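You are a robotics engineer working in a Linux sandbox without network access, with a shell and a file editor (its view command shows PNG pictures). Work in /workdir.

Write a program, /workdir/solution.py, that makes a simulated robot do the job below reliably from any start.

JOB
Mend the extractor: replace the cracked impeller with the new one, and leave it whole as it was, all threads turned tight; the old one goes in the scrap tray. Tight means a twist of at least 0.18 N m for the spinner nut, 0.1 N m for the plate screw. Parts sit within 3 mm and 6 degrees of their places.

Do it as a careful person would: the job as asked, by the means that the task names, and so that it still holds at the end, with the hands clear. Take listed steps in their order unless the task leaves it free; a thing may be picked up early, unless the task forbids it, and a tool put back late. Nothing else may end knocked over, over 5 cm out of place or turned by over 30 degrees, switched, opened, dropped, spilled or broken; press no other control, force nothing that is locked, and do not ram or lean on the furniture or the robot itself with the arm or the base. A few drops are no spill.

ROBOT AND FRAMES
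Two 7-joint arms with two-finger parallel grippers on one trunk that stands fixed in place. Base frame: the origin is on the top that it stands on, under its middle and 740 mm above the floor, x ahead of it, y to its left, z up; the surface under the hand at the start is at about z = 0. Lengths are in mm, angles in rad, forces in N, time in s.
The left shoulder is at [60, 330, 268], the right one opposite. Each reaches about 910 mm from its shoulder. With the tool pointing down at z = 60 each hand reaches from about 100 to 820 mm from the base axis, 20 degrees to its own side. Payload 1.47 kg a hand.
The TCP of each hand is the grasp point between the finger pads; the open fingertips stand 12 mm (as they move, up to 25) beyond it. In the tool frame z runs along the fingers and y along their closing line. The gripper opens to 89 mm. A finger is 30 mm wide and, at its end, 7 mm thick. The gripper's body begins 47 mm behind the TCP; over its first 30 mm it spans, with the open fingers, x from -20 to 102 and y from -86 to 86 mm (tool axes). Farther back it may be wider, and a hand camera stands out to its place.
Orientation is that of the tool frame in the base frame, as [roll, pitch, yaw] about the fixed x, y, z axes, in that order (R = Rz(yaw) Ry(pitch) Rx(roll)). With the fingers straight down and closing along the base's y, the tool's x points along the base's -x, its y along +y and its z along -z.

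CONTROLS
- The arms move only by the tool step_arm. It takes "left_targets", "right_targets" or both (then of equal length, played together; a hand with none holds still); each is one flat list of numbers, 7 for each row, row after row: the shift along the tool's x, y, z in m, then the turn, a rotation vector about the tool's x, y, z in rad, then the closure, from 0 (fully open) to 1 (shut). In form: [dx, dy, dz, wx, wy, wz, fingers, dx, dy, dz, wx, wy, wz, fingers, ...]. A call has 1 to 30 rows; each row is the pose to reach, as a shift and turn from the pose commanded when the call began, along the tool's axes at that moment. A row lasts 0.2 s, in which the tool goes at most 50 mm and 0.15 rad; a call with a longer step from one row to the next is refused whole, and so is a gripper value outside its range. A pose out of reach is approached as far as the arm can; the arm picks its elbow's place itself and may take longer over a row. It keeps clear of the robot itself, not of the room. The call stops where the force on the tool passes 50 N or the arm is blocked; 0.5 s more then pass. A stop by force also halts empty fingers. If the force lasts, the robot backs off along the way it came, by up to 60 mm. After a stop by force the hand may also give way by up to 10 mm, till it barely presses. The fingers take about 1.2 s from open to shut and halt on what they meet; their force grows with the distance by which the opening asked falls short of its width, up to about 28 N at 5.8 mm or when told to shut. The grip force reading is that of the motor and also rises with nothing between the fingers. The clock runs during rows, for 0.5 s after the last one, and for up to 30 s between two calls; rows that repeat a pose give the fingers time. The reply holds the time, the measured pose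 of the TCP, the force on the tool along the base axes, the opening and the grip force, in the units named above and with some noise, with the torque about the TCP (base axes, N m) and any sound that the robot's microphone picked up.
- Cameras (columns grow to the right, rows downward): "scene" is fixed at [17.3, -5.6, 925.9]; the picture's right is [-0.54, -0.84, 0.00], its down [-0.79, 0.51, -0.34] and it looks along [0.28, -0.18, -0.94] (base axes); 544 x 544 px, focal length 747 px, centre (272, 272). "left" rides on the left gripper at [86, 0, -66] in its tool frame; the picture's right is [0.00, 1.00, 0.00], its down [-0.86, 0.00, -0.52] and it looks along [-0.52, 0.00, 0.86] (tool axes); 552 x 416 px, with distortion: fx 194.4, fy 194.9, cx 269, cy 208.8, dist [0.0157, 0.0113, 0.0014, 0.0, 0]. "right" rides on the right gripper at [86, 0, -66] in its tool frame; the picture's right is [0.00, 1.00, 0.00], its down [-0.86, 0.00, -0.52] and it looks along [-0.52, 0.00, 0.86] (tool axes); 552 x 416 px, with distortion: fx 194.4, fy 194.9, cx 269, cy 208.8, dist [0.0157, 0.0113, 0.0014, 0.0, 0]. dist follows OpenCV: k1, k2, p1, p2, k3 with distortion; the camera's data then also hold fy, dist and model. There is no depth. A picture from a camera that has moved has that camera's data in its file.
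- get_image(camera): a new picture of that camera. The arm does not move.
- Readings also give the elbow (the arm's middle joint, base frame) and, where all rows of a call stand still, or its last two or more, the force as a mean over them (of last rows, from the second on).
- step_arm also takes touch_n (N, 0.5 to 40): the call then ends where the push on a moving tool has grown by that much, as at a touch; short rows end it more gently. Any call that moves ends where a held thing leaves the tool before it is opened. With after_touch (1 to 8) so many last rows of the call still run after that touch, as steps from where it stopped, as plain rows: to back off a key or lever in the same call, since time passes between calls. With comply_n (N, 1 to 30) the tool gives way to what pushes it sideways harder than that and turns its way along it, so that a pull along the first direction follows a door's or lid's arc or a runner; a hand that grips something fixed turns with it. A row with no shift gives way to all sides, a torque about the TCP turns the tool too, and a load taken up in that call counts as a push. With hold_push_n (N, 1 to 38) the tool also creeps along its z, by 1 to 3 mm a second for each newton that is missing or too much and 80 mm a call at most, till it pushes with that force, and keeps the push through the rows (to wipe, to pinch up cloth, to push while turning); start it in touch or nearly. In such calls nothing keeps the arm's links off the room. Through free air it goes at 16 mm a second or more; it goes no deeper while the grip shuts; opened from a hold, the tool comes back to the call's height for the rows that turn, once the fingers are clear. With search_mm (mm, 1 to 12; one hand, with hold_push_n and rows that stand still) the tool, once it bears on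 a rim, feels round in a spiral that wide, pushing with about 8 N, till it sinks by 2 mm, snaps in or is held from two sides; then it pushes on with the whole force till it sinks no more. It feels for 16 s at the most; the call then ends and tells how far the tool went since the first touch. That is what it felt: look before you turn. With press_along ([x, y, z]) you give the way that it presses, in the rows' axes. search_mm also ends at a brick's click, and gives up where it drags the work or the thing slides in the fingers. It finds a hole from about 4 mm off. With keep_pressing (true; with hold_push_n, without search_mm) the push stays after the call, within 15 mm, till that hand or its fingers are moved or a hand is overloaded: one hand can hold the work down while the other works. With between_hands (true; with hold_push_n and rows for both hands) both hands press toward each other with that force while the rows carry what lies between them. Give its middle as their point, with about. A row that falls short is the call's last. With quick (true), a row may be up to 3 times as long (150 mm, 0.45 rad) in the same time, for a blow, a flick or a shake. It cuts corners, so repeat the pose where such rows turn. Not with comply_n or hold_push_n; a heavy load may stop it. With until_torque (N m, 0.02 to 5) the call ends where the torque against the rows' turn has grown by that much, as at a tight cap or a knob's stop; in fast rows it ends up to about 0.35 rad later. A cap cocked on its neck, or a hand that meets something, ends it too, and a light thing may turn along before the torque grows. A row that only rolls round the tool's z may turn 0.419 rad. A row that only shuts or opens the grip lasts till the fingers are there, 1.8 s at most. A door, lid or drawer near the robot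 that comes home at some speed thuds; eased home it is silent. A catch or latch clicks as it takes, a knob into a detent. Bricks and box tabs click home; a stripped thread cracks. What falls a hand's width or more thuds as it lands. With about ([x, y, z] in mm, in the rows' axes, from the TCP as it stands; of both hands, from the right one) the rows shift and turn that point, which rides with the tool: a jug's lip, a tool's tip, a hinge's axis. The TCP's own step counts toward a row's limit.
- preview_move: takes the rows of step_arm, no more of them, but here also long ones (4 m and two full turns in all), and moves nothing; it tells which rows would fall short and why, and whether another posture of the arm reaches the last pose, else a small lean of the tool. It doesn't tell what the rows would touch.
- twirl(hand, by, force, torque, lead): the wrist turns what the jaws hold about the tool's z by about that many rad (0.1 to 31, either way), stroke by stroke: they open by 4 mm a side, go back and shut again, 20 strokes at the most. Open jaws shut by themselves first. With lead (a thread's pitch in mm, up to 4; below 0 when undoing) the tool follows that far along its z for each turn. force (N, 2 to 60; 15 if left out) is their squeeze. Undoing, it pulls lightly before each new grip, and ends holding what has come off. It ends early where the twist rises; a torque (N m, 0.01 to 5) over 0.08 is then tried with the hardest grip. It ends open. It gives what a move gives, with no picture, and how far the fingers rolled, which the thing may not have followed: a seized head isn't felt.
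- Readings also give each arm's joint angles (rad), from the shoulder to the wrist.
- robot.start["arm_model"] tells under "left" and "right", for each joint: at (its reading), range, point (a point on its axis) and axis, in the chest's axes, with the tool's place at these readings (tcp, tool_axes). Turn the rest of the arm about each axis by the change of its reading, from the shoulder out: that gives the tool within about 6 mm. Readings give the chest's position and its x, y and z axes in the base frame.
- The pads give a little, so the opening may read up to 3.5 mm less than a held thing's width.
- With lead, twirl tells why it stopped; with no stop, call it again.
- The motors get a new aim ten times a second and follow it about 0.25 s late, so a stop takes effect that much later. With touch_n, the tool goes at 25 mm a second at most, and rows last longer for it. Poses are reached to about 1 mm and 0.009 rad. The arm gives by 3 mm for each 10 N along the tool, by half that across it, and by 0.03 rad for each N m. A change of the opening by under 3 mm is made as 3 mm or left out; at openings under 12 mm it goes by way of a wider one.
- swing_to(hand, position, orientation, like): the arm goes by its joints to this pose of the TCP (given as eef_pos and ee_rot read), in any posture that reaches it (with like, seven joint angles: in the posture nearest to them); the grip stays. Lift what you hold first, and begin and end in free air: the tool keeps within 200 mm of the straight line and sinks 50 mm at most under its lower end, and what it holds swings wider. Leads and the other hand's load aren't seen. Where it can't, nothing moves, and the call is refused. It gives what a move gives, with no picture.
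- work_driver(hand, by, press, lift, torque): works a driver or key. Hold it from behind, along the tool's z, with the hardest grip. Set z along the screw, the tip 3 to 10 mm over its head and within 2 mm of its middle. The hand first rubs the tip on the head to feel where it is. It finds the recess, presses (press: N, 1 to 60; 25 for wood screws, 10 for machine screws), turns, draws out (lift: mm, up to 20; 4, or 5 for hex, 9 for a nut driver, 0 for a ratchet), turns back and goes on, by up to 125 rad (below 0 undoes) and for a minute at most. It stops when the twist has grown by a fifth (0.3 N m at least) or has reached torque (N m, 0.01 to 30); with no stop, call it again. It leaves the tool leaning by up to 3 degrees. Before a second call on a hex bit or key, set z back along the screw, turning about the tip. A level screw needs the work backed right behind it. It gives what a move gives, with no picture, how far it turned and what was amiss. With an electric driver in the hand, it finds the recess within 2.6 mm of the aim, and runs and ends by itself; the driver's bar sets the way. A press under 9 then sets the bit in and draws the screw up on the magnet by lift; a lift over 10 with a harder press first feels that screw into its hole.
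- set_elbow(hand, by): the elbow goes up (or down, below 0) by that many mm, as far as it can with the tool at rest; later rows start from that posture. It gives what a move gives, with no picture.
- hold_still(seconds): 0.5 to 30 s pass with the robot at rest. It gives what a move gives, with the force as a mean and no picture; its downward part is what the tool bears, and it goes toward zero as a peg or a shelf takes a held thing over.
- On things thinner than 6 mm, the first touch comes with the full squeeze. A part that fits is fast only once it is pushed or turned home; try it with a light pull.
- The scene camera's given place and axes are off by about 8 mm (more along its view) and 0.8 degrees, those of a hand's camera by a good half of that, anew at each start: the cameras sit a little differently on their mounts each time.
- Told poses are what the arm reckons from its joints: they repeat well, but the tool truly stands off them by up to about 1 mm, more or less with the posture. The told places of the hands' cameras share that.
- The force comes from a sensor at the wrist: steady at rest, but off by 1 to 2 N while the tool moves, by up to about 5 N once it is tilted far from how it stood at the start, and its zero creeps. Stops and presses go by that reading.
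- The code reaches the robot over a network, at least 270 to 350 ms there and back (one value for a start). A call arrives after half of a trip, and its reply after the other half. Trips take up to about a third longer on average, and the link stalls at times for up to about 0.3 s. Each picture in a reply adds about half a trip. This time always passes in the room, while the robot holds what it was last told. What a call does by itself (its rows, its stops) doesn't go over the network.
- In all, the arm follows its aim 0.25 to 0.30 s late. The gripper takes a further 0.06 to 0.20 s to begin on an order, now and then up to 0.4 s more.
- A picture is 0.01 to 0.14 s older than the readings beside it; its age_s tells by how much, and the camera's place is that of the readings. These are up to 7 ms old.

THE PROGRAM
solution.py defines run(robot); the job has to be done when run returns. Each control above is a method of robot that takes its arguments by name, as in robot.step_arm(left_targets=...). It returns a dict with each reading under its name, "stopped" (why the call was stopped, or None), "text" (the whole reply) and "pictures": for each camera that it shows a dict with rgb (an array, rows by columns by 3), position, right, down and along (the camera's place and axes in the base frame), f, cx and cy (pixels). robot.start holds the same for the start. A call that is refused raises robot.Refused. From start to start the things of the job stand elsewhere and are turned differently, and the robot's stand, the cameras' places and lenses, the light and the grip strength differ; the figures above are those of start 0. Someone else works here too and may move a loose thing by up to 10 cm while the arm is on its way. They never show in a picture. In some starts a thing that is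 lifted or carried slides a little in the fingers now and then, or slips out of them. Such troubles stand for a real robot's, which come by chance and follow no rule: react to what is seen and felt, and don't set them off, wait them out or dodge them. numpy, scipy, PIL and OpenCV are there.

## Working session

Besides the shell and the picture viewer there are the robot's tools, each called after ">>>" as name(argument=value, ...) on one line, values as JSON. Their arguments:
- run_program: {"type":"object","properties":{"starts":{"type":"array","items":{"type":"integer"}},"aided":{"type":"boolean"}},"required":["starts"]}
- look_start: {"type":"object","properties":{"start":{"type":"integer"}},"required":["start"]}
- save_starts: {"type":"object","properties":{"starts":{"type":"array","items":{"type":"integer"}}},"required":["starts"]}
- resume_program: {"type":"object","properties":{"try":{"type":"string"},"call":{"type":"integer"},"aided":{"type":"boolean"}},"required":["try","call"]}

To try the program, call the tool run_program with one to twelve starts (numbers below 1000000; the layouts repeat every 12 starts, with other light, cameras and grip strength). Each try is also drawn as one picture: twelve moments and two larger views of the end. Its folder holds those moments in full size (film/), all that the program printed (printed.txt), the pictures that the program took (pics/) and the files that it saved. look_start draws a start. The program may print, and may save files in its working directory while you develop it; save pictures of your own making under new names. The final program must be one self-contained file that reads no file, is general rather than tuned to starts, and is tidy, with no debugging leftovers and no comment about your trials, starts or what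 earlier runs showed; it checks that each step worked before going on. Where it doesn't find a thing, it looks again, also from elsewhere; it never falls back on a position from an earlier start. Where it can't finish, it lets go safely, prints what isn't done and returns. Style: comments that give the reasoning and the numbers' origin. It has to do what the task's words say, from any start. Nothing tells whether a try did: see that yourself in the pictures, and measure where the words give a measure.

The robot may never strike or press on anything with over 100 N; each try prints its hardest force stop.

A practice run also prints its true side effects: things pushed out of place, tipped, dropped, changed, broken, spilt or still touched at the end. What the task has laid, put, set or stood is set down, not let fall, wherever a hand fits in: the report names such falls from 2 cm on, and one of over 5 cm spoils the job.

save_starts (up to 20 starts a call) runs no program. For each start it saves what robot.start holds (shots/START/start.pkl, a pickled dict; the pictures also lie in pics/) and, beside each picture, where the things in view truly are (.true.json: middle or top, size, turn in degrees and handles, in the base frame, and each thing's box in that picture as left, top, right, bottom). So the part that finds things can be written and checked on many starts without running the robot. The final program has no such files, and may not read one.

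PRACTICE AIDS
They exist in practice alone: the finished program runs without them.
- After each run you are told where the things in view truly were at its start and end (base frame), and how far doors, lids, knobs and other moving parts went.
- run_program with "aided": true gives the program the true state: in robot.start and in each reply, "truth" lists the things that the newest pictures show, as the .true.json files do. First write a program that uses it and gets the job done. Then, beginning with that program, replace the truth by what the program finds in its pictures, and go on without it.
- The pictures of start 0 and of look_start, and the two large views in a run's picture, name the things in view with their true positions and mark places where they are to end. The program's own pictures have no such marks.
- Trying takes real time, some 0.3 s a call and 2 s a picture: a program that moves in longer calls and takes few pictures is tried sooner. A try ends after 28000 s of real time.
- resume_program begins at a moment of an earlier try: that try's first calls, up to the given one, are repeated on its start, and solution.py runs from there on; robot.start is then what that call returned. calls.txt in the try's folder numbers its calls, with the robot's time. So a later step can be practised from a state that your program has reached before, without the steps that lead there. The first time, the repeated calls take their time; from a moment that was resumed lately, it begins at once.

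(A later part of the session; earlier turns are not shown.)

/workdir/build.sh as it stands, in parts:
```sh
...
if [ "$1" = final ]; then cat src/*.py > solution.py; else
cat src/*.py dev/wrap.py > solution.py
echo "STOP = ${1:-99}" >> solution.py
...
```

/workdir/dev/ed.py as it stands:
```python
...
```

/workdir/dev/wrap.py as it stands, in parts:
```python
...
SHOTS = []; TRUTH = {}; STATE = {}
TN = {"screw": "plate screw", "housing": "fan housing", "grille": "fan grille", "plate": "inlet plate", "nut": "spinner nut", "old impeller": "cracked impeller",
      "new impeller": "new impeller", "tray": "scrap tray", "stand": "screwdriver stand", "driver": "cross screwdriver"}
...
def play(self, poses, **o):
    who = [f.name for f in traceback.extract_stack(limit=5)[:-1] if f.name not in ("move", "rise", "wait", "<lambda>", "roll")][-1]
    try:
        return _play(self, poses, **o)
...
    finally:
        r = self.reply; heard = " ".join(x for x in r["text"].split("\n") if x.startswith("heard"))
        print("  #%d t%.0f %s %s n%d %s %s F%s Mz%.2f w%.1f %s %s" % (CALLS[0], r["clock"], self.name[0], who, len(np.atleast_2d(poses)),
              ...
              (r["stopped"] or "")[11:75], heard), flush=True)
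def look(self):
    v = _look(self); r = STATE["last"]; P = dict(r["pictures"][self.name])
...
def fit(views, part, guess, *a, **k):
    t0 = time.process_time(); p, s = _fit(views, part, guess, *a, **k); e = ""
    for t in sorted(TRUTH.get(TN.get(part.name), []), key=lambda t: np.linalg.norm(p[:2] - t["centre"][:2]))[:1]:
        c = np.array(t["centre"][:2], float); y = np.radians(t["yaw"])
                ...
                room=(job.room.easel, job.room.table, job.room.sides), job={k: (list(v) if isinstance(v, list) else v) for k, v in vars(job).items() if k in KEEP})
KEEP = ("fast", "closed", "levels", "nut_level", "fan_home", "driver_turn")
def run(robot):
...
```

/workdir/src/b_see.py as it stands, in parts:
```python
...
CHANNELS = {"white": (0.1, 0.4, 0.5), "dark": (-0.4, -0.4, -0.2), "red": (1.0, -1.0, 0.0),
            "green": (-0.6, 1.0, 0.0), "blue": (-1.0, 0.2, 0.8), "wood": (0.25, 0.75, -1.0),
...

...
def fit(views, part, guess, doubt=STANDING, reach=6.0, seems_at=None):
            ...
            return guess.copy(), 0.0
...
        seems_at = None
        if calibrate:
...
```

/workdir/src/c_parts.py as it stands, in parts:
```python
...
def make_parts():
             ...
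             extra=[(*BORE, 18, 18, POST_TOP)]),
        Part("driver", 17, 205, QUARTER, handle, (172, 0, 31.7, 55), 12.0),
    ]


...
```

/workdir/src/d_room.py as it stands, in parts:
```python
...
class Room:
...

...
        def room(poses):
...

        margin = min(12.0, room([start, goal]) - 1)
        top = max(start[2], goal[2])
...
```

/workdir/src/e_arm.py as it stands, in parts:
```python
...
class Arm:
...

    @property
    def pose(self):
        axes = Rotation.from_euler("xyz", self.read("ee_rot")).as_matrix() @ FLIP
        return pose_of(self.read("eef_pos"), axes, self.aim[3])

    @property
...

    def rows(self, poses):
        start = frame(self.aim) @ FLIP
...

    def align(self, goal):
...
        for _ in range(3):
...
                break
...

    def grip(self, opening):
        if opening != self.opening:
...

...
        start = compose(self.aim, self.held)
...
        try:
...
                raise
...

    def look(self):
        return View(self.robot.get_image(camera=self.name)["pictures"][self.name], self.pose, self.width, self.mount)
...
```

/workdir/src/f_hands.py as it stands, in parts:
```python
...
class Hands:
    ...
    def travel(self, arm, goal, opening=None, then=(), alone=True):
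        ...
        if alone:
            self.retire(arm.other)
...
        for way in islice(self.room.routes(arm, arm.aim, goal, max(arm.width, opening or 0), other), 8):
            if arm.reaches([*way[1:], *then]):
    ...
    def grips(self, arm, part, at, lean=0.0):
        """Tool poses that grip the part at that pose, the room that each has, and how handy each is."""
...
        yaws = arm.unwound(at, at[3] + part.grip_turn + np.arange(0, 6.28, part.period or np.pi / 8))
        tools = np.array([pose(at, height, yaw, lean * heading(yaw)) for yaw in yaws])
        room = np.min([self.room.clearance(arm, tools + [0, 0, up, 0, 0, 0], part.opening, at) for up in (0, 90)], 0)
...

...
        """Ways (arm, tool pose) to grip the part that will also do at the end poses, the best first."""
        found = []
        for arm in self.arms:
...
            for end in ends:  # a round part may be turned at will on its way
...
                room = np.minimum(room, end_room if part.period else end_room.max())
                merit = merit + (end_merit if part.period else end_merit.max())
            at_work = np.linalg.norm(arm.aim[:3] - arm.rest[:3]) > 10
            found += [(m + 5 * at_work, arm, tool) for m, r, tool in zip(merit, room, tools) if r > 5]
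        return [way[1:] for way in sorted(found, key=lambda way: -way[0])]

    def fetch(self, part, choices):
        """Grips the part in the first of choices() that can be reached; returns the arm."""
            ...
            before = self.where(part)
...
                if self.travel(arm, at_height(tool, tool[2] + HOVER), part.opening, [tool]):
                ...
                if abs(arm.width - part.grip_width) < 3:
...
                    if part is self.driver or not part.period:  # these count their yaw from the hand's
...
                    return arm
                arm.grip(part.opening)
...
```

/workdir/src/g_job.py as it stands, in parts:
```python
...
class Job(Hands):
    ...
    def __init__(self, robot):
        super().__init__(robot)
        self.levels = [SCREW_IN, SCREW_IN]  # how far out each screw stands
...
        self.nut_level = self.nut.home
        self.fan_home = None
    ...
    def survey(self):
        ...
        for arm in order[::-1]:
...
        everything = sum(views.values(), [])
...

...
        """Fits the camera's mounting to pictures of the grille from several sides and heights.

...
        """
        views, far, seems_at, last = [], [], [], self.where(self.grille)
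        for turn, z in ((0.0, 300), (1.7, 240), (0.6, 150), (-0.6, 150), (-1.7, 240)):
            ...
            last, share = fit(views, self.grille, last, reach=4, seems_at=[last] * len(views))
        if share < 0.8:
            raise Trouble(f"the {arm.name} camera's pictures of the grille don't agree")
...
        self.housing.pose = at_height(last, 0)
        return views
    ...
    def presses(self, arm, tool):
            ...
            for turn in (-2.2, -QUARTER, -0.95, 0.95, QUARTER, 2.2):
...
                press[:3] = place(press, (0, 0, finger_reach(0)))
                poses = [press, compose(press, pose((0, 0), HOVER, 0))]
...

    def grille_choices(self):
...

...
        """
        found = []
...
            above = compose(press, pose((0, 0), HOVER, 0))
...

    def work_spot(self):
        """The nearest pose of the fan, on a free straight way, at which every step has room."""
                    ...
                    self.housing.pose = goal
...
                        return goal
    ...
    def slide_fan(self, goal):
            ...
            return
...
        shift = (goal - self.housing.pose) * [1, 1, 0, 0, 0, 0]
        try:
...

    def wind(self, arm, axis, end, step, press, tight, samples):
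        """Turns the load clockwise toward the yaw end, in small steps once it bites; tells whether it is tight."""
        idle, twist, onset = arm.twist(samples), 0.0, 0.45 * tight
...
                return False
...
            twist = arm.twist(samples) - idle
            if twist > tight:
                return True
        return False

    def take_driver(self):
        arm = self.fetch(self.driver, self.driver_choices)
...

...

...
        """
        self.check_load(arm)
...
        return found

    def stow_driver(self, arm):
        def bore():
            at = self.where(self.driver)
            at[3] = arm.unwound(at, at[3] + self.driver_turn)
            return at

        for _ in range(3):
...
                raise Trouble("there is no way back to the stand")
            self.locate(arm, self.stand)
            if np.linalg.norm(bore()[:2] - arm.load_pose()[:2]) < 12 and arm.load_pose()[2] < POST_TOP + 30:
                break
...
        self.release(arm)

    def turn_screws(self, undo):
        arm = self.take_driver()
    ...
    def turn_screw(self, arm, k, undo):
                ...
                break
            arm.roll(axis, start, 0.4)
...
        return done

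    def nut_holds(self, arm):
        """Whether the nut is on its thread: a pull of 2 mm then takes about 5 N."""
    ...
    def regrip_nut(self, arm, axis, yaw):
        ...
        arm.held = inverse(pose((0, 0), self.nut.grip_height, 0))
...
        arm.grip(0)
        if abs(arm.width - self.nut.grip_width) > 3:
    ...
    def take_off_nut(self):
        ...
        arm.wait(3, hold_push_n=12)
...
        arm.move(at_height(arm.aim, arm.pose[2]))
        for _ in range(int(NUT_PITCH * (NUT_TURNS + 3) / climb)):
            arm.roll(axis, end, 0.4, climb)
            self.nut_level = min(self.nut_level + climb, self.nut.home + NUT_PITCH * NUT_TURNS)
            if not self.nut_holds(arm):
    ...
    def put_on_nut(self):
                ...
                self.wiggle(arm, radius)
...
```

```bash
cd /workdir && python3 - <<'P'
def sub(fn, old, new):
    s=open(fn).read(); assert s.count(old)==1,(fn,old[:50],s.count(old)); open(fn,'w').write(s.replace(old,new))
def between(fn, a, b, new):
    s=open(fn).read(); i=s.index(a); j=s.index(b,i); open(fn,'w').write(s[:i]+new+s[j:])
import pickle
open('dev/ed.py','w').write('''def sub(fn, old, new):
    import glob; fn=glob.glob('/workdir/src/'+fn+'*.py')[0] if len(fn)==1 else fn
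    s=open(fn).read(); assert s.count(old)==1,(fn,old[:60],s.count(old)); open(fn,'w').write(s.replace(old,new))
def between(fn, a, b, new):
    import glob; fn=glob.glob('/workdir/src/'+fn+'*.py')[0] if len(fn)==1 else fn
    s=open(fn).read(); assert s.count(a)==1,(fn,a,s.count(a)); i=s.index(a); j=s.index(b,i); open(fn,'w').write(s[:i]+new+s[j:])
''')
exec(open('dev/ed.py').read())
# ---- fit
between('b','        now[free] = least_squares(','        seems_at = None','''        soft = 4.0 if seems_at else pixels / 6  # misses beyond this many pixels count ever less
        now[free] = least_squares(lambda v: np.r_[soft * np.arcsinh(misses(v) / soft), v / doubt[free]],
                                  now[free], x_scale=doubt[free], max_nfev=15).x
''')
sub('b','''"wood": (0.25, 0.75, -1.0)}''','''"wood": (0.25, 0.75, -1.0),
            "steel": (1.0, 0.0, 0.0)}''')
# ---- parts
sub('c','(172, 0, 29.6, 55), 12.0),\n    ]','''(172, 0, 31.7, 55), 12.0),
    ]


# Marks that are measured from close up: the end of the driver's shaft, a screw's head, the stand's bore.
TIP = [Edge(mirrored([(0.3, y, 0) for y in (0.2, 0.5, 0.8, 1.1)], (1, 0, 0)), "dark"),
       Edge(mirrored([(0, 3.0, z) for z in (12, 16, 20, 24)], (0, 1, 0)), "dark")]
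SCREW_HEAD = Part("screw", 4.6, 3, 0, [Edge(ring(4.6, 2, count=16), "steel")])
BORE_MOUTH = Part("bore", 3.5, 0, 0, [Edge(ring(3.5, 0, count=16), "dark")])''')
# ---- routes
between('d','    def routes(self','        margin = min(12.0','''    def routes(self, arm, start, goal, width, other):
        """Clear ways past the other hand at (pose, width) as lists of corners, the quickest first; low ones for a load."""
        def room(poses):
            return self.clearance(arm, poses, width, other=other, with_load=True).min()

''')
# ---- arm
between('e','    def align(self','    def grip(self','''    def align(self, goal):
        """Comes down to a pose in free air, and once more where the joints' play left the load off it."""
        point, aim = (0, 0, 0) if self.load is None else self.held[:3], goal
        for _ in range(3):
            self.play([*line(self.aim, at_height(aim, aim[2] + 3), 15), aim, aim])
            miss = place(goal, point) - place(self.pose, point)
            if np.hypot(*miss[:2]) < 0.5:
                break
            aim = self.aim + 0.8 * np.r_[miss, goal[3] - self.pose[3], 0, 0]

''')
between('e','    def roll(self','    def look(self','''    def roll(self, axis, yaw, step, climb=0.0, rest=1, **options):
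        """Turns the load to this yaw about the upright axis, step rad a row at most, and rests for some rows."""
        start = compose(self.aim, self.held)
        ends = pose(axis, start[2], start[3]), pose(axis, start[2] + climb, yaw)
        rows = self.carrying(line(*ends, turn=step))
        try:
            return self.play([*rows, *[rows[-1]] * rest], **options)
        except self.robot.Refused:  # only a tool that rolls about its own z may take steps over 0.15 rad
            if step <= 0.14:
                raise
            return self.roll(axis, yaw, 0.14, climb, rest, **options)

''')
sub('e','''    def rows(self, poses):''','''    @property
    def load_yaw(self):
        return compose(self.aim, self.held)[3]

    def rows(self, poses):''')
# ---- hands
sub('f','self.room.routes(arm, goal, max(arm.width, opening or 0)), 8)','self.room.routes(arm, arm.aim, goal, max(arm.width, opening or 0), other), 8)')
sub('f','''            self.retire(arm.other)
        for way''','''            self.retire(arm.other)
        other = arm.other.aim, arm.other.width
        for way''')
sub('f','''        last = arm.load_pose()
''','')
sub('f','''pose(at, at[2] + part.grip_height, yaw, lean * heading(yaw)) for yaw in yaws])''','''pose(at, height, yaw, lean * heading(yaw)) for yaw in yaws])''')
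sub('f','''        yaws = arm.unwound(at, at[3] + part.grip_turn''','''        height = at[2] + part.grip_height + 12 * lean  # a leaning fingertip dips with its corner
        yaws = arm.unwound(at, at[3] + part.grip_turn''')
between('f','    def choices(self','    def fetch(self','''    def choices(self, part, *ends, lean=0.0):
        """Ways (arm, tool pose) to grip the part that will also do at the end poses, the best first."""
        found = []
        for arm in self.arms:
            tools, room, merit = self.grips(arm, part, self.where(part), lean)
            for end in ends:  # a round part may be turned at will on its way
                _, end_room, end_merit = self.grips(arm, part, end, lean)
                room = np.minimum(room, end_room if part.period else end_room.max())
                merit = merit + (end_merit if part.period else end_merit.max())
            at_work = np.linalg.norm(arm.aim[:3] - arm.rest[:3]) > 10
            found += [(m + 5 * at_work, arm, tool) for m, r, tool in zip(merit, room, tools) if r > 5]
        return [way[1:] for way in sorted(found, key=lambda way: -way[0])]

''')
sub('f','for arm, tool in choices()[:6]:','for arm, tool in islice(choices(), 6):')
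between('f','                    if part is self.driver or not part.period:','                    return arm','''                    at = self.where(part)
                    if part is self.driver or not part.period:  # these count their yaw from the hand's
                        at[3] = tool[3]
                    arm.load, arm.held = part, compose(inverse(tool), at)
                    arm.held[3] = wrap(arm.held[3])
''')
# ---- job
sub('g','views[arm] += self.calibrate(arm)','views[arm] += self.calibrate(arm, views[arm])')
between('g','    def calibrate(self','        views, far, seems_at','''    def calibrate(self, arm, earlier):
        """Fits the camera's mounting to pictures of the grille from several sides and heights.

        The earlier pictures were taken from far to its side, and so fix the camera's turn about the tool.
        """
''')
sub('g','''        if share < 0.8:
            raise Trouble(f"the {arm.name} camera's pictures of the grille don't agree")
''','''        if share < 0.8:
            raise Trouble(f"the {arm.name} camera's pictures of the grille don't agree")
        last, _ = fit(views + earlier, self.grille, last, reach=3, seems_at=[last] * len(views + earlier))
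''')
between('g','    def grille_choices(self','    def work_spot','''    def grille_choices(self):
        """Grips on the grille that leave the other hand a way to the spout.

        Fingers that close along the spout's line are best at keeping the fan from tipping.
        """
        found = []
        for rank, (arm, tool) in enumerate(self.choices(self.grille)):
            for merit, press in self.presses(arm, tool)[:1]:
                found.append((merit - 2 * rank + 15 * abs(np.cos(tool[3] - self.housing.pose[3])), arm, tool, press))
        for _, arm, tool, press in sorted(found, key=lambda way: -way[0]):
            above = compose(press, pose((0, 0), HOVER, 0))
            if any(self.room.routes(arm.other, arm.other.rest, above, OPEN, (tool, self.grille.grip_width))):
                yield arm, tool

''')
sub('g','if self.driver_choices() and self.grille_choices():','if self.driver_choices() and any(self.grille_choices()):')
sub('g','''                press = pose(tip, tip[2], arm.other.unwound(tip, outward + turn), lean * heading(outward))
''','''                corner = (7 * abs(np.sin(turn)) + 13 * abs(np.cos(turn))) * np.sin(lean)  # it touches first
                press = pose(tip, tip[2] + corner, arm.other.unwound(tip, outward + turn), lean * heading(outward))
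''')
sub('g','''        arm = self.fetch(self.grille, lambda: self.choices(self.grille, at_height(goal, self.grille.home)))
''','''        end = at_height(goal, self.grille.home)  # near an arm's base the hand has to lean away from it
        arm = self.fetch(self.grille, lambda: [way for lean in (0, 0.2, 0.3, 0.4)
                                               for way in self.choices(self.grille, end, lean=lean)])
''')
between('g','    def wind(self','    def take_driver','''    def wind(self, arm, axis, end, step, press, tight, samples):
        """Turns the load clockwise toward the yaw end, in small steps once it bites; tells whether it is tight."""
        idle, twist, onset = arm.twist(samples), 0.0, 0.45 * tight
        while arm.load_yaw > end + 0.03:
            if twist < 0.7 * onset and not arm.roll(axis, end, step, hold_push_n=press, until_torque=onset):
                return False
            arm.roll(axis, max(end, arm.load_yaw - 0.05), step, rest=2, hold_push_n=press)
            twist = arm.twist(samples) - idle
            if twist > tight:
                return True
        return False

''')
between('g','    def stow_driver(self','    def nut_holds','''    def gauge_driver(self, arm, mark, at, beside):
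        """Stands the driver's tip beside a mark, and measures both in one picture; returns the mark's pose.

        The touch gives the tip's height, which the camera can hardly tell from its place.
        """
        self.check_load(arm)
        arm.move(arm.carrying(at_height(beside, beside[2] + 14)))
        self.lower(arm, at_height(beside, beside[2] - 6))
        arm.wait(4, hold_push_n=5)
        view, stands = arm.look(), arm.load_pose()
        arm.rise(16, 6)
        whole = Part("driver", 17, 205, QUARTER, self.driver.edges + TIP)
        tip, share = fit([view], whole, at_height(stands, beside[2]), np.array([4, 2, 0, 0.02, 0.04, 0.005]), 5)
        found, seen = fit([view], mark, at, np.array([1, 1, 1, 0, 0, 0]), 4)
        if abs(stands[2] - beside[2]) > 8 or min(share, seen) < AGREE:
            raise Trouble(f"the driver's tip and the {mark.name} are not where they should be")
        arm.held = compose(inverse(view.tool), tip)
        return found

    def stow_driver(self, arm):
        def bore():
            at = self.where(self.driver)
            at[3] = arm.unwound(at, at[3] + self.driver_turn)
            return at

        for _ in range(3):
            if not self.bring(arm, bore(), POST_TOP + 15):
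                raise Trouble("there is no way back to the stand")
            self.locate(arm, self.stand)
            if np.linalg.norm(bore()[:2] - arm.load_pose()[:2]) < 12 and arm.load_pose()[2] < POST_TOP + 30:
                break
        mouth = at_height(bore(), POST_TOP)
        mouth[:2] = self.gauge_driver(arm, BORE_MOUTH, mouth, compose(mouth, pose((0, 10), 0, 0)))[:2]
        self.seat(arm, at_height(mouth, POST_TOP - 15), POST_TOP + 4)
        # The bore is long and close, so it takes some force to set a leaning driver upright.
        if self.lower(arm, at_height(mouth, self.driver.home), 10) > 6:
            raise Trouble("the driver sticks in its stand")
        self.release(arm)

    def turn_screws(self, undo):
        arm = self.take_driver()
        for k in (0, 1):
            if self.fast[k] == undo and not any(self.turn_screw(arm, k, undo) for _ in range(4)):
                raise Trouble("a plate screw doesn't " + ("come out" if undo else "go tight"))
            self.fast[k] = not undo
        self.stow_driver(arm)

    def turn_screw(self, arm, k, undo):
        """Turns a screw free or tight; gives up where the tip's height shows that it left the recess or slid.

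        Strokes of whole quarter turns keep the cross in line with its recess.
        """
        def spot(aside=0.0):
            return place(self.housing.pose, (SCREWS[k][0], SCREWS[k][1] + aside, 0))

        for _ in range(3):
            start, end = self.begin_strokes(arm, spot(), (SCREW_IN, CARRY), undo)
            self.locate(arm, self.housing)
            if np.linalg.norm(spot()[:2] - arm.load_pose()[:2]) < 12 and arm.load_pose()[2] < CARRY + 10:
                break
        aside = 18 * np.sign(np.sin(self.housing.pose[3] - start) + 1e-9)  # the shaft mustn't hide the screw
        axis = self.gauge_driver(arm, SCREW_HEAD, pose(spot(), self.levels[k], 0), pose(spot(aside), PLATE_TOP, start))
        arm.align(arm.carrying(pose(axis, SCREW_OUT + SCREW_RECESS + 3, start)))

        climb, level, spare, done = SCREW_PITCH * (end - start) / (2 * np.pi), self.levels[k], 0.0, False
        for stroke in range(int(9 * SCREW_PITCH / abs(climb))):
            self.lower(arm, pose(axis, level, start))
            arm.wait(2, hold_push_n=7)
            if arm.load_pose()[2] > level + 1.5:
                self.wiggle(arm, 1.0, 0.2, 4)
            if undo:
                arm.roll(axis, end, 0.4, hold_push_n=7)
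            else:  # fast rows overshoot, so they are kept for where the screw is far from home
                tight = self.wind(arm, axis, end, 0.12 if level + climb < SCREW_IN + 1 else 0.4, 9, 0.18, 2)
            tip = arm.load_pose()[2]
            lost = stroke > 0 and abs(tip - np.clip(level + climb, SCREW_IN, SCREW_OUT)) > 1.5
            if not lost:
                level = self.levels[k] = tip
                spare += climb * (tip > SCREW_OUT - 0.8)
                done = spare > 1.4 * SCREW_PITCH if undo else tight and tip < SCREW_IN + 1.2
            # Slowly off the screw, lest the tip take a free one along.
            arm.move(arm.carrying(pose(axis, max(tip, level) + SCREW_RECESS + 3, arm.load_yaw)), 2)
            if lost or done or (not undo and tight):
                break
            arm.roll(axis, start, 0.4)
        arm.move(arm.carrying(pose(axis, CARRY, arm.load_yaw)), 2)
        return done

''')
sub('g','''        arm.play([*arm.roll(axis, yaw, 0.4), arm.carrying(pose(axis, self.nut_level, yaw))])
''','''        arm.roll(axis, yaw, 0.4, self.nut_level - compose(arm.aim, arm.held)[2])
''')
sub('g','arm.play(arm.roll(axis, start + 0.7, 0.07), hold_push_n=12)','arm.roll(axis, start + 0.7, 0.07, hold_push_n=12)')
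sub('g','''            arm.play(arm.roll(axis, end, 0.4, climb))
            self.nut_level = min''','''            arm.roll(axis, end, 0.4, climb)
            self.nut_level = min''')
sub('g','''            rows = arm.roll(axis, end, 0.3)
            arm.play([arm.aim, *rows, rows[-1]], hold_push_n=4)
''','''            arm.roll(axis, end, 0.3, hold_push_n=4)
''')
sub('g','''            arm.play(arm.roll(axis, start, 0.4))
        else:''','''            arm.roll(axis, start, 0.4)
        else:''')
sub('g','''                arm.play(arm.roll(axis, end, 0.4, climb))
''','''                arm.roll(axis, end, 0.4, climb)
''')
sub('g','''  # how far out each screw stands
''','''  # how far out each screw stands
        self.fast = [True, True]
''')
sub('g','''        for arm in self.arms:
            self.retire(arm)
''','''        for arm in sorted(self.arms, key=lambda arm: -np.hypot(*arm.aim[4:])):  # a leaning hand is the outer one
            self.retire(arm)
''')
sub('dev/wrap.py','KEEP = ("closed", ','KEEP = ("fast", "closed", ')
sub('dev/wrap.py','TRUTH.get(TN[part.name], [])[:1]','sorted(TRUTH.get(TN.get(part.name), []), key=lambda t: np.linalg.norm(p[:2] - t["centre"][:2]))[:1]')
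sub('dev/wrap.py','TN = {','TN = {"screw": "plate screw", ')
sub('dev/wrap.py','("move", "rise", "wait", "<lambda>")','("move", "rise", "wait", "<lambda>", "roll")')
sub('dev/wrap.py','''    try:
        return _play(self, poses, **o)
    finally:''','''    try:
        return _play(self, poses, **o)
    except self.robot.Refused as e: print("    refused", str(e)[:150]); raise
    finally:''')
P
./build.sh 99
cat > dev/e32.py <<'P'
import sys; sys.path.insert(0,'/workdir/dev')
import h; from h import *
src(*'abcdefg'); globals().update(vars(h))
g=make_parts()[1]; M={}
for st in range(36,48):
    S=[P for P in shots(34,st) if P['step']==0]
    n=14 if len(S)>=14 else len(S); S=S[:n]; T=truth(S,'fan grille'); M[st]={}
    for cam in ('left','right'):
        m=np.zeros(6); V=[view(P,m) for P in S if P['cam']==cam and 'calibrate' in P['who']]; E=[view(P,m) for P in S if P['cam']==cam and 'calibrate' not in P['who']]
        last=pose(T[:2]+[4,-3],57.7,np.radians(T[3])+.02); far=[];seems=[]
        for v in V:
            if v.tool[2]>200:
                at,sh=seeming_pose(v,g,last,25)
                if sh>.8: far.append(v);seems.append(at);last=at_height(at,57.7)
        last,_=fit(far,g,last,seems_at=seems); last,sh=fit(V,g,last,reach=4,seems_at=[last]*len(V)); m1=m.copy(); l1=last.copy()
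        last,sh2=fit(V+E,g,last,reach=3,seems_at=[last]*len(V+E)); M[st][cam]=m.copy()
        print(st,cam[0],len(far),len(V),'%.2f %.2f'%(sh,sh2),last[:2]-T[:2],'dyaw %.1f %.1f'%(np.degrees(l1[3])-T[3],np.degrees(last[3])-T[3]),m*[1,1,1,57.3,57.3,57.3],(m-m1)*[1,1,1,57.3,57.3,57.3])
pickle.dump(M,open('dev/m34.pkl','wb'))
P
python3 dev/e32.py
```

```text
36 l 3 5 0.92 0.92 [-0.4   0.76] dyaw 0.5 0.4 [-1.3   0.36  5.59 -0.04  0.05  0.35] [-0.62  0.04 -0.03 -0.    0.13  0.24]
36 r 3 5 0.93 0.94 [-0.83 -0.49] dyaw 0.6 0.3 [-2.74  2.54 -0.68  0.3  -0.02  0.34] [ 0.56 -0.03  0.06 -0.   -0.18  0.22]
37 l 3 5 0.94 0.94 [-1.23 -0.79] dyaw -0.5 -0.5 [-2.    2.76  2.22  0.38  0.08  0.18] [-0.2  -0.3  -0.13 -0.1   0.03  0.08]
37 r 3 5 0.93 0.93 [-0.58  0.54] dyaw -0.1 -0.5 [ 1.36  2.07  1.74 -0.22 -0.07  0.16] [ 0.91 -0.29 -0.06 -0.09 -0.3   0.37]
38 l 3 5 0.91 0.91 [-0.22 -1.06] dyaw 0.6 0.3 [-4.46  1.79  0.86 -0.39 -0.3   0.04] [ 0.31 -0.16 -0.06 -0.04 -0.13  0.27]
38 r 3 5 0.92 0.92 [-0.69 -0.37] dyaw 0.5 0.3 [ 0.33 -0.87  1.43  0.11 -0.38 -0.05] [ 0.61 -0.13 -0.08 -0.05 -0.17  0.09]
39 l 3 5 0.92 0.92 [-0.58 -1.32] dyaw -0.1 0.1 [ 3.88  0.55  7.72  0.32 -0.11 -0.05] [-0.37 -0.1  -0.06 -0.03  0.13 -0.11]
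39 r 2 5 0.92 0.92 [-1.03 -0.16] dyaw 0.3 0.1 [-0.05 -2.65 -0.73  0.7   0.23  0.48] [ 0.6  -0.05 -0.11 -0.02 -0.16  0.12]
40 l 3 5 0.91 0.91 [-0.3   0.88] dyaw 0.2 0.4 [-2.19  3.37  5.26 -0.05  0.51  0.23] [-0.44  0.   -0.03 -0.01  0.13 -0.07]
40 r 3 5 0.90 0.91 [0.25 0.37] dyaw 0.5 0.4 [0.15 3.21 1.54 0.15 0.05 0.03] [ 0.38 -0.14 -0.13 -0.05 -0.09  0.  ]
41 l 3 5 0.92 0.92 [0.34 0.87] dyaw -0.6 -0.0 [-3.52  0.71 10.31 -0.16  0.75 -0.22] [-1.1  -0.11 -0.03 -0.04  0.38 -0.48]
41 r 3 5 0.91 0.91 [ 0.23 -0.26] dyaw -0.0 -0.0 [ 0.6   0.71  6.83 -0.11  0.17 -0.18] [ 0.54  0.1  -0.18  0.01 -0.13 -0.07]
42 l 3 5 0.94 0.94 [ 1.18 -1.  ] dyaw -0.4 0.2 [-1.96  7.25 -9.96  0.31  0.13 -0.25] [-1.2  -0.33 -0.12 -0.1   0.37 -0.41]
42 r 3 5 0.91 0.91 [ 0.43 -0.17] dyaw -0.1 0.1 [-1.97  0.54  5.24 -0.36 -0.15 -0.1 ] [ 0.14 -0.09 -0.16 -0.04 -0.   -0.18]
43 l 3 3 0.96 0.95 [-0.64 -0.8 ] dyaw -0.2 0.3 [-0.07  2.02  8.27 -0.17 -0.08 -0.48] [-0.65 -0.49 -0.04 -0.11  0.24 -0.36]
43 r 3 3 0.95 0.95 [0.52 0.04] dyaw 0.1 0.2 [ 3.86 -0.81 -0.09  0.02  0.04 -0.53] [ 2.19 -0.41 -0.54 -0.09 -0.42 -0.32]
44 l 3 5 0.94 0.94 [-1.75 -0.99] dyaw -0.4 -0.2 [ 2.08 -0.41  4.02 -0.01  0.22  0.08] [-0.54 -0.08 -0.05 -0.03  0.16 -0.14]
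44 r 3 5 0.92 0.92 [-0.41 -0.35] dyaw -1.0 -0.2 [-1.5  -3.95  2.55 -0.03  0.43 -0.34] [-1.13  0.12 -0.11  0.03  0.39 -0.69]
45 l 3 5 0.89 0.89 [0.38 0.95] dyaw -0.2 -0.5 [-1.2  -2.86  3.16 -0.11  0.62  0.72] [-0.14 -0.31 -0.19 -0.1  -0.    0.24]
45 r 3 5 0.93 0.92 [-0.45  0.41] dyaw -0.1 -0.4 [ 3.75 -1.96 14.87 -0.49  0.48  0.31] [ 0.64 -0.03 -0.03 -0.02 -0.22  0.23]
46 l 2 3 0.96 0.97 [0.42 0.6 ] dyaw -0.2 -0.1 [-1.63  1.92  2.91 -0.37  0.16  0.03] [-1.33 -0.39 -0.1  -0.09  0.28 -0.06]
46 r 3 3 0.95 0.96 [-0.01 -0.56] dyaw -0.3 -0.2 [ 3.02  0.37  5.55 -0.14  0.38  0.04] [ 1.23 -0.63 -0.6  -0.16 -0.22 -0.22]
47 l 3 5 0.91 0.91 [0.36 1.07] dyaw 0.4 0.4 [-0.54 -0.75 10.47  0.38 -0.02  0.2 ] [-0.34 -0.01 -0.02 -0.01  0.08  0.12]
47 r 3 5 0.91 0.91 [0.35 0.16] dyaw 0.7 0.4 [ 5.01 -1.79  1.02 -0.19  0.52 -0.26] [ 0.93  0.29 -0.01  0.05 -0.25  0.24]
```

```bash
cd /workdir && cat > dev/e33.py <<'P'
import sys; sys.path.insert(0,'/workdir/dev')
import h; from h import *
src(*'abcdefg'); globals().update(vars(h))
M=pickle.load(open('dev/m34.pkl','rb')); parts=make_parts(); H=parts[0]; ST=parts[-2]; D=parts[-1]
whole=Part("driver",17,205,QUARTER,D.edges+TIP); ims=[]
for st,i,lev in ((39,18,57),(39,20,57),(41,19,57),(41,21,57),(44,21,57),(44,23,57),(41,23,0),(44,25,0),(39,22,0)):
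    S=shots(34,st); P=S[i]; v=view(P,M[st][P['cam']]); out=[]
    if lev:
        T=truth(S[i-1:],'inlet plate'); hp,sh=fit([v],H,pose(T,0,np.radians(T[3])))
        at=min((pose(place(hp,(*s,0)),lev,0) for s in SCREWS),key=lambda a:np.hypot(*(a-v.tool)[:2])); mk=SCREW_HEAD; rs=(3.8,4.2,4.6,5.0); ch,z='steel',2
    else:
        T=truth(S[i-1:],'screwdriver stand'); hp,sh=fit([v],ST,pose(T,0,np.radians(T[3]))); at=pose(place(hp,(*BORE,0)),POST_TOP,0); mk=BORE_MOUTH; rs=(2.6,3,3.5,4); ch,z='dark',0
    f,s=fit([v],mk,at,np.array([1,1,1,0,0,0]),4)
    e=mk.edges[0]; pts=place(f,e.points); fo,ac,vis,good=v.trace(e,pts,e.normals,3); r=np.sum((fo-v.project(pts))*ac,1)[good]
    p=compose(v.tool,P['held']); p,s2=fit([v],D,p,D.play,10); q,s3=fit([v],whole,p,np.array([4,2,3,.02,.04,.005]),5)
    print(st,i,'mark',(f-at)[:3],'%.2f'%s,'mean res px %.2f'%r.mean(),'| handle',compose(inverse(v.tool),p),'tip',compose(inverse(v.tool),q),'%.2f'%s3)
    ims+= [draw(v,mk,f,8,200)]; im=draw(v,whole,q,8); c=(v.project(place(q,(0,0,10)))+.5)*8; ims.append(cv2.getRectSubPix(im,(200,200),(float(c[0]),float(c[1]))))
save('v1.png',ims,6)
P
python3 dev/e33.py
```

```text
39 18 mark [0.66 0.52 0.24] 1.00 mean res px 0.21 | handle [  52.42   -0.52 -166.15   -0.     -0.33   -0.  ] tip [  51.41    1.81 -166.25    0.     -0.32   -0.  ] 0.86
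39 20 mark [0.21 0.48 0.23] 1.00 mean res px 0.17 | handle [  54.87   -1.19 -166.25   -0.     -0.36   -0.  ] tip [  57.4    -0.26 -166.18   -0.     -0.38   -0.  ] 0.89
41 19 mark [0.51 0.44 0.14] 1.00 mean res px 0.13 | handle [  27.45   -0.46 -171.07   -0.     -0.16   -0.  ] tip [  26.36   -1.13 -171.09   -0.     -0.15    0.  ] 1.00
41 21 mark [-0.14 -0.15 -0.02] 1.00 mean res px 0.07 | handle [  27.12   -0.11 -171.29   -0.     -0.16   -0.  ] tip [  25.98   -0.13 -170.79   -0.     -0.15    0.  ] 0.97
44 21 mark [-0.26  0.08  0.02] 1.00 mean res px -0.02 | handle [  -0.45   -0.12 -172.45    0.     -0.01   -0.  ] tip [  -0.41    0.3  -172.62    0.01   -0.01   -0.  ] 0.89
44 23 mark [ 0.26 -0.5  -0.23] 1.00 mean res px -0.16 | handle [  -1.41   -0.53 -172.33   -0.     -0.     -0.  ] tip [  -1.37   -0.27 -172.42   -0.     -0.01   -0.  ] 0.95
41 23 mark [ 0.18 -0.01 -0.12] 1.00 mean res px -0.50 | handle [  28.85    0.13 -170.93   -0.     -0.17    0.  ] tip [  27.46    0.09 -170.44   -0.     -0.16    0.  ] 1.00
44 25 mark [ 0.01 -0.22 -0.12] 1.00 mean res px -0.46 | handle [  -1.91   -0.74 -172.99   -0.05   -0.01   -0.  ] tip [  -2.8     0.15 -172.31   -0.04    0.     -0.  ] 0.86
39 22 mark [-0.06  0.14  0.02] 1.00 mean res px -0.45 | handle [  58.37   -0.89 -160.32   -0.     -0.38    0.  ] tip [  55.64   -0.53 -160.61   -0.     -0.35   -0.  ] 0.84
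```

View /workdir/v1.png

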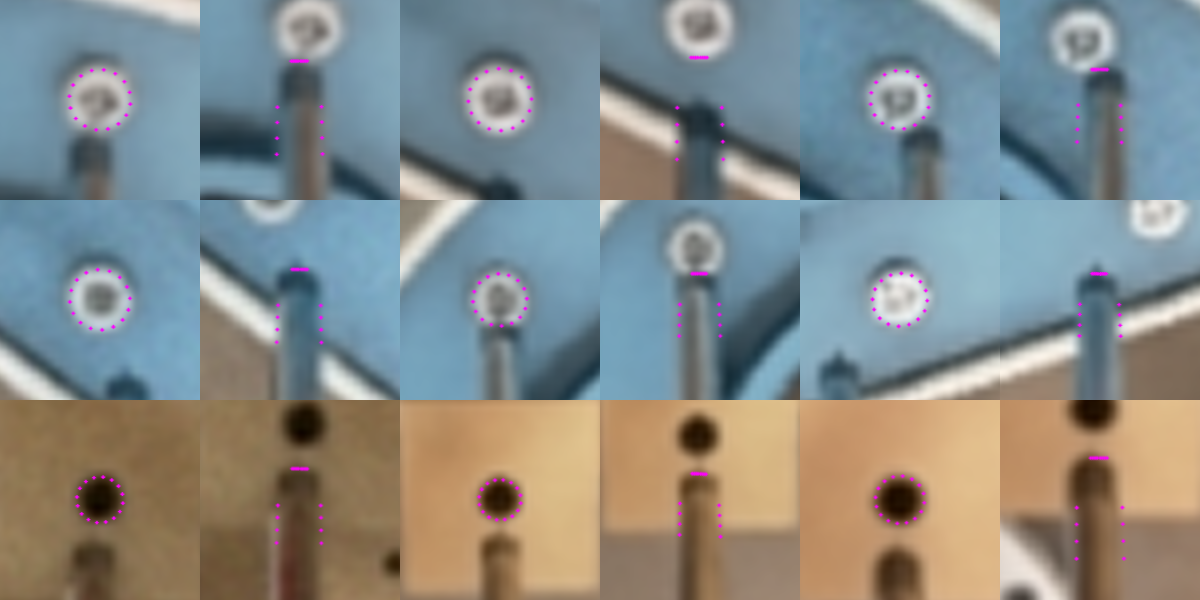

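```bash
cd /workdir && python3 - <<'P'
exec(open('dev/ed.py').read())
sub('c','[(0, 3.0, z) for z in (12, 16, 20, 24)]','[(0, 2.7, z) for z in (6, 7.5, 9, 10.5)]')
sub('c','Part("bore", 3.5, 0, 0, [Edge(ring(3.5, 0,','Part("bore", 3.1, 0, 0, [Edge(ring(3.1, 0,')
sub('c','Part("screw", 4.6, 3, 0, [Edge(ring(4.6, 2,','Part("screw", 4.7, 3, 0, [Edge(ring(4.7, 2,')
P
./build.sh 99; python3 dev/e33.py | cut -c1-200
```

```text
39 18 mark [0.69 0.56 0.25] 1.00 mean res px 0.13 | handle [  52.42   -0.52 -166.15   -0.     -0.33   -0.  ] tip [  51.4     1.56 -166.21    0.     -0.32   -0.  ] 0.95
39 20 mark [0.2  0.51 0.23] 1.00 mean res px 0.09 | handle [  54.87   -1.19 -166.25   -0.     -0.36   -0.  ] tip [  57.44    0.63 -166.18   -0.     -0.38    0.  ] 0.84
41 19 mark [0.53 0.46 0.13] 1.00 mean res px 0.05 | handle [  27.45   -0.46 -171.07   -0.     -0.16   -0.  ] tip [  26.39   -1.37 -171.12   -0.     -0.15    0.  ] 1.00
41 21 mark [-0.15 -0.14 -0.04] 1.00 mean res px -0.01 | handle [  27.12   -0.11 -171.29   -0.     -0.16   -0.  ] tip [  25.98   -0.17 -170.77   -0.     -0.15    0.  ] 0.91
44 21 mark [-0.25  0.09  0.01] 1.00 mean res px -0.09 | handle [  -0.45   -0.12 -172.45    0.     -0.01   -0.  ] tip [  -0.39    0.69 -172.52    0.01   -0.01   -0.  ] 0.89
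44 23 mark [ 0.24 -0.47 -0.23] 1.00 mean res px -0.23 | handle [  -1.41   -0.53 -172.33   -0.     -0.     -0.  ] tip [  -1.38    0.18 -172.4    -0.     -0.01   -0.  ] 0.95
41 23 mark [ 0.31  0.03 -0.15] 1.00 mean res px -0.17 | handle [  28.85    0.13 -170.93   -0.     -0.17    0.  ] tip [  27.47    0.18 -170.41   -0.     -0.16    0.  ] 1.00
44 25 mark [ 0.03 -0.36 -0.16] 1.00 mean res px -0.17 | handle [  -1.91   -0.74 -172.99   -0.05   -0.01   -0.  ] tip [  -2.79    0.22 -172.29   -0.04    0.     -0.  ] 0.92
39 22 mark [-0.08  0.18  0.08] 1.00 mean res px -0.11 | handle [  58.37   -0.89 -160.32   -0.     -0.38    0.  ] tip [  55.65    0.24 -160.6    -0.     -0.35    0.  ] 0.89
```

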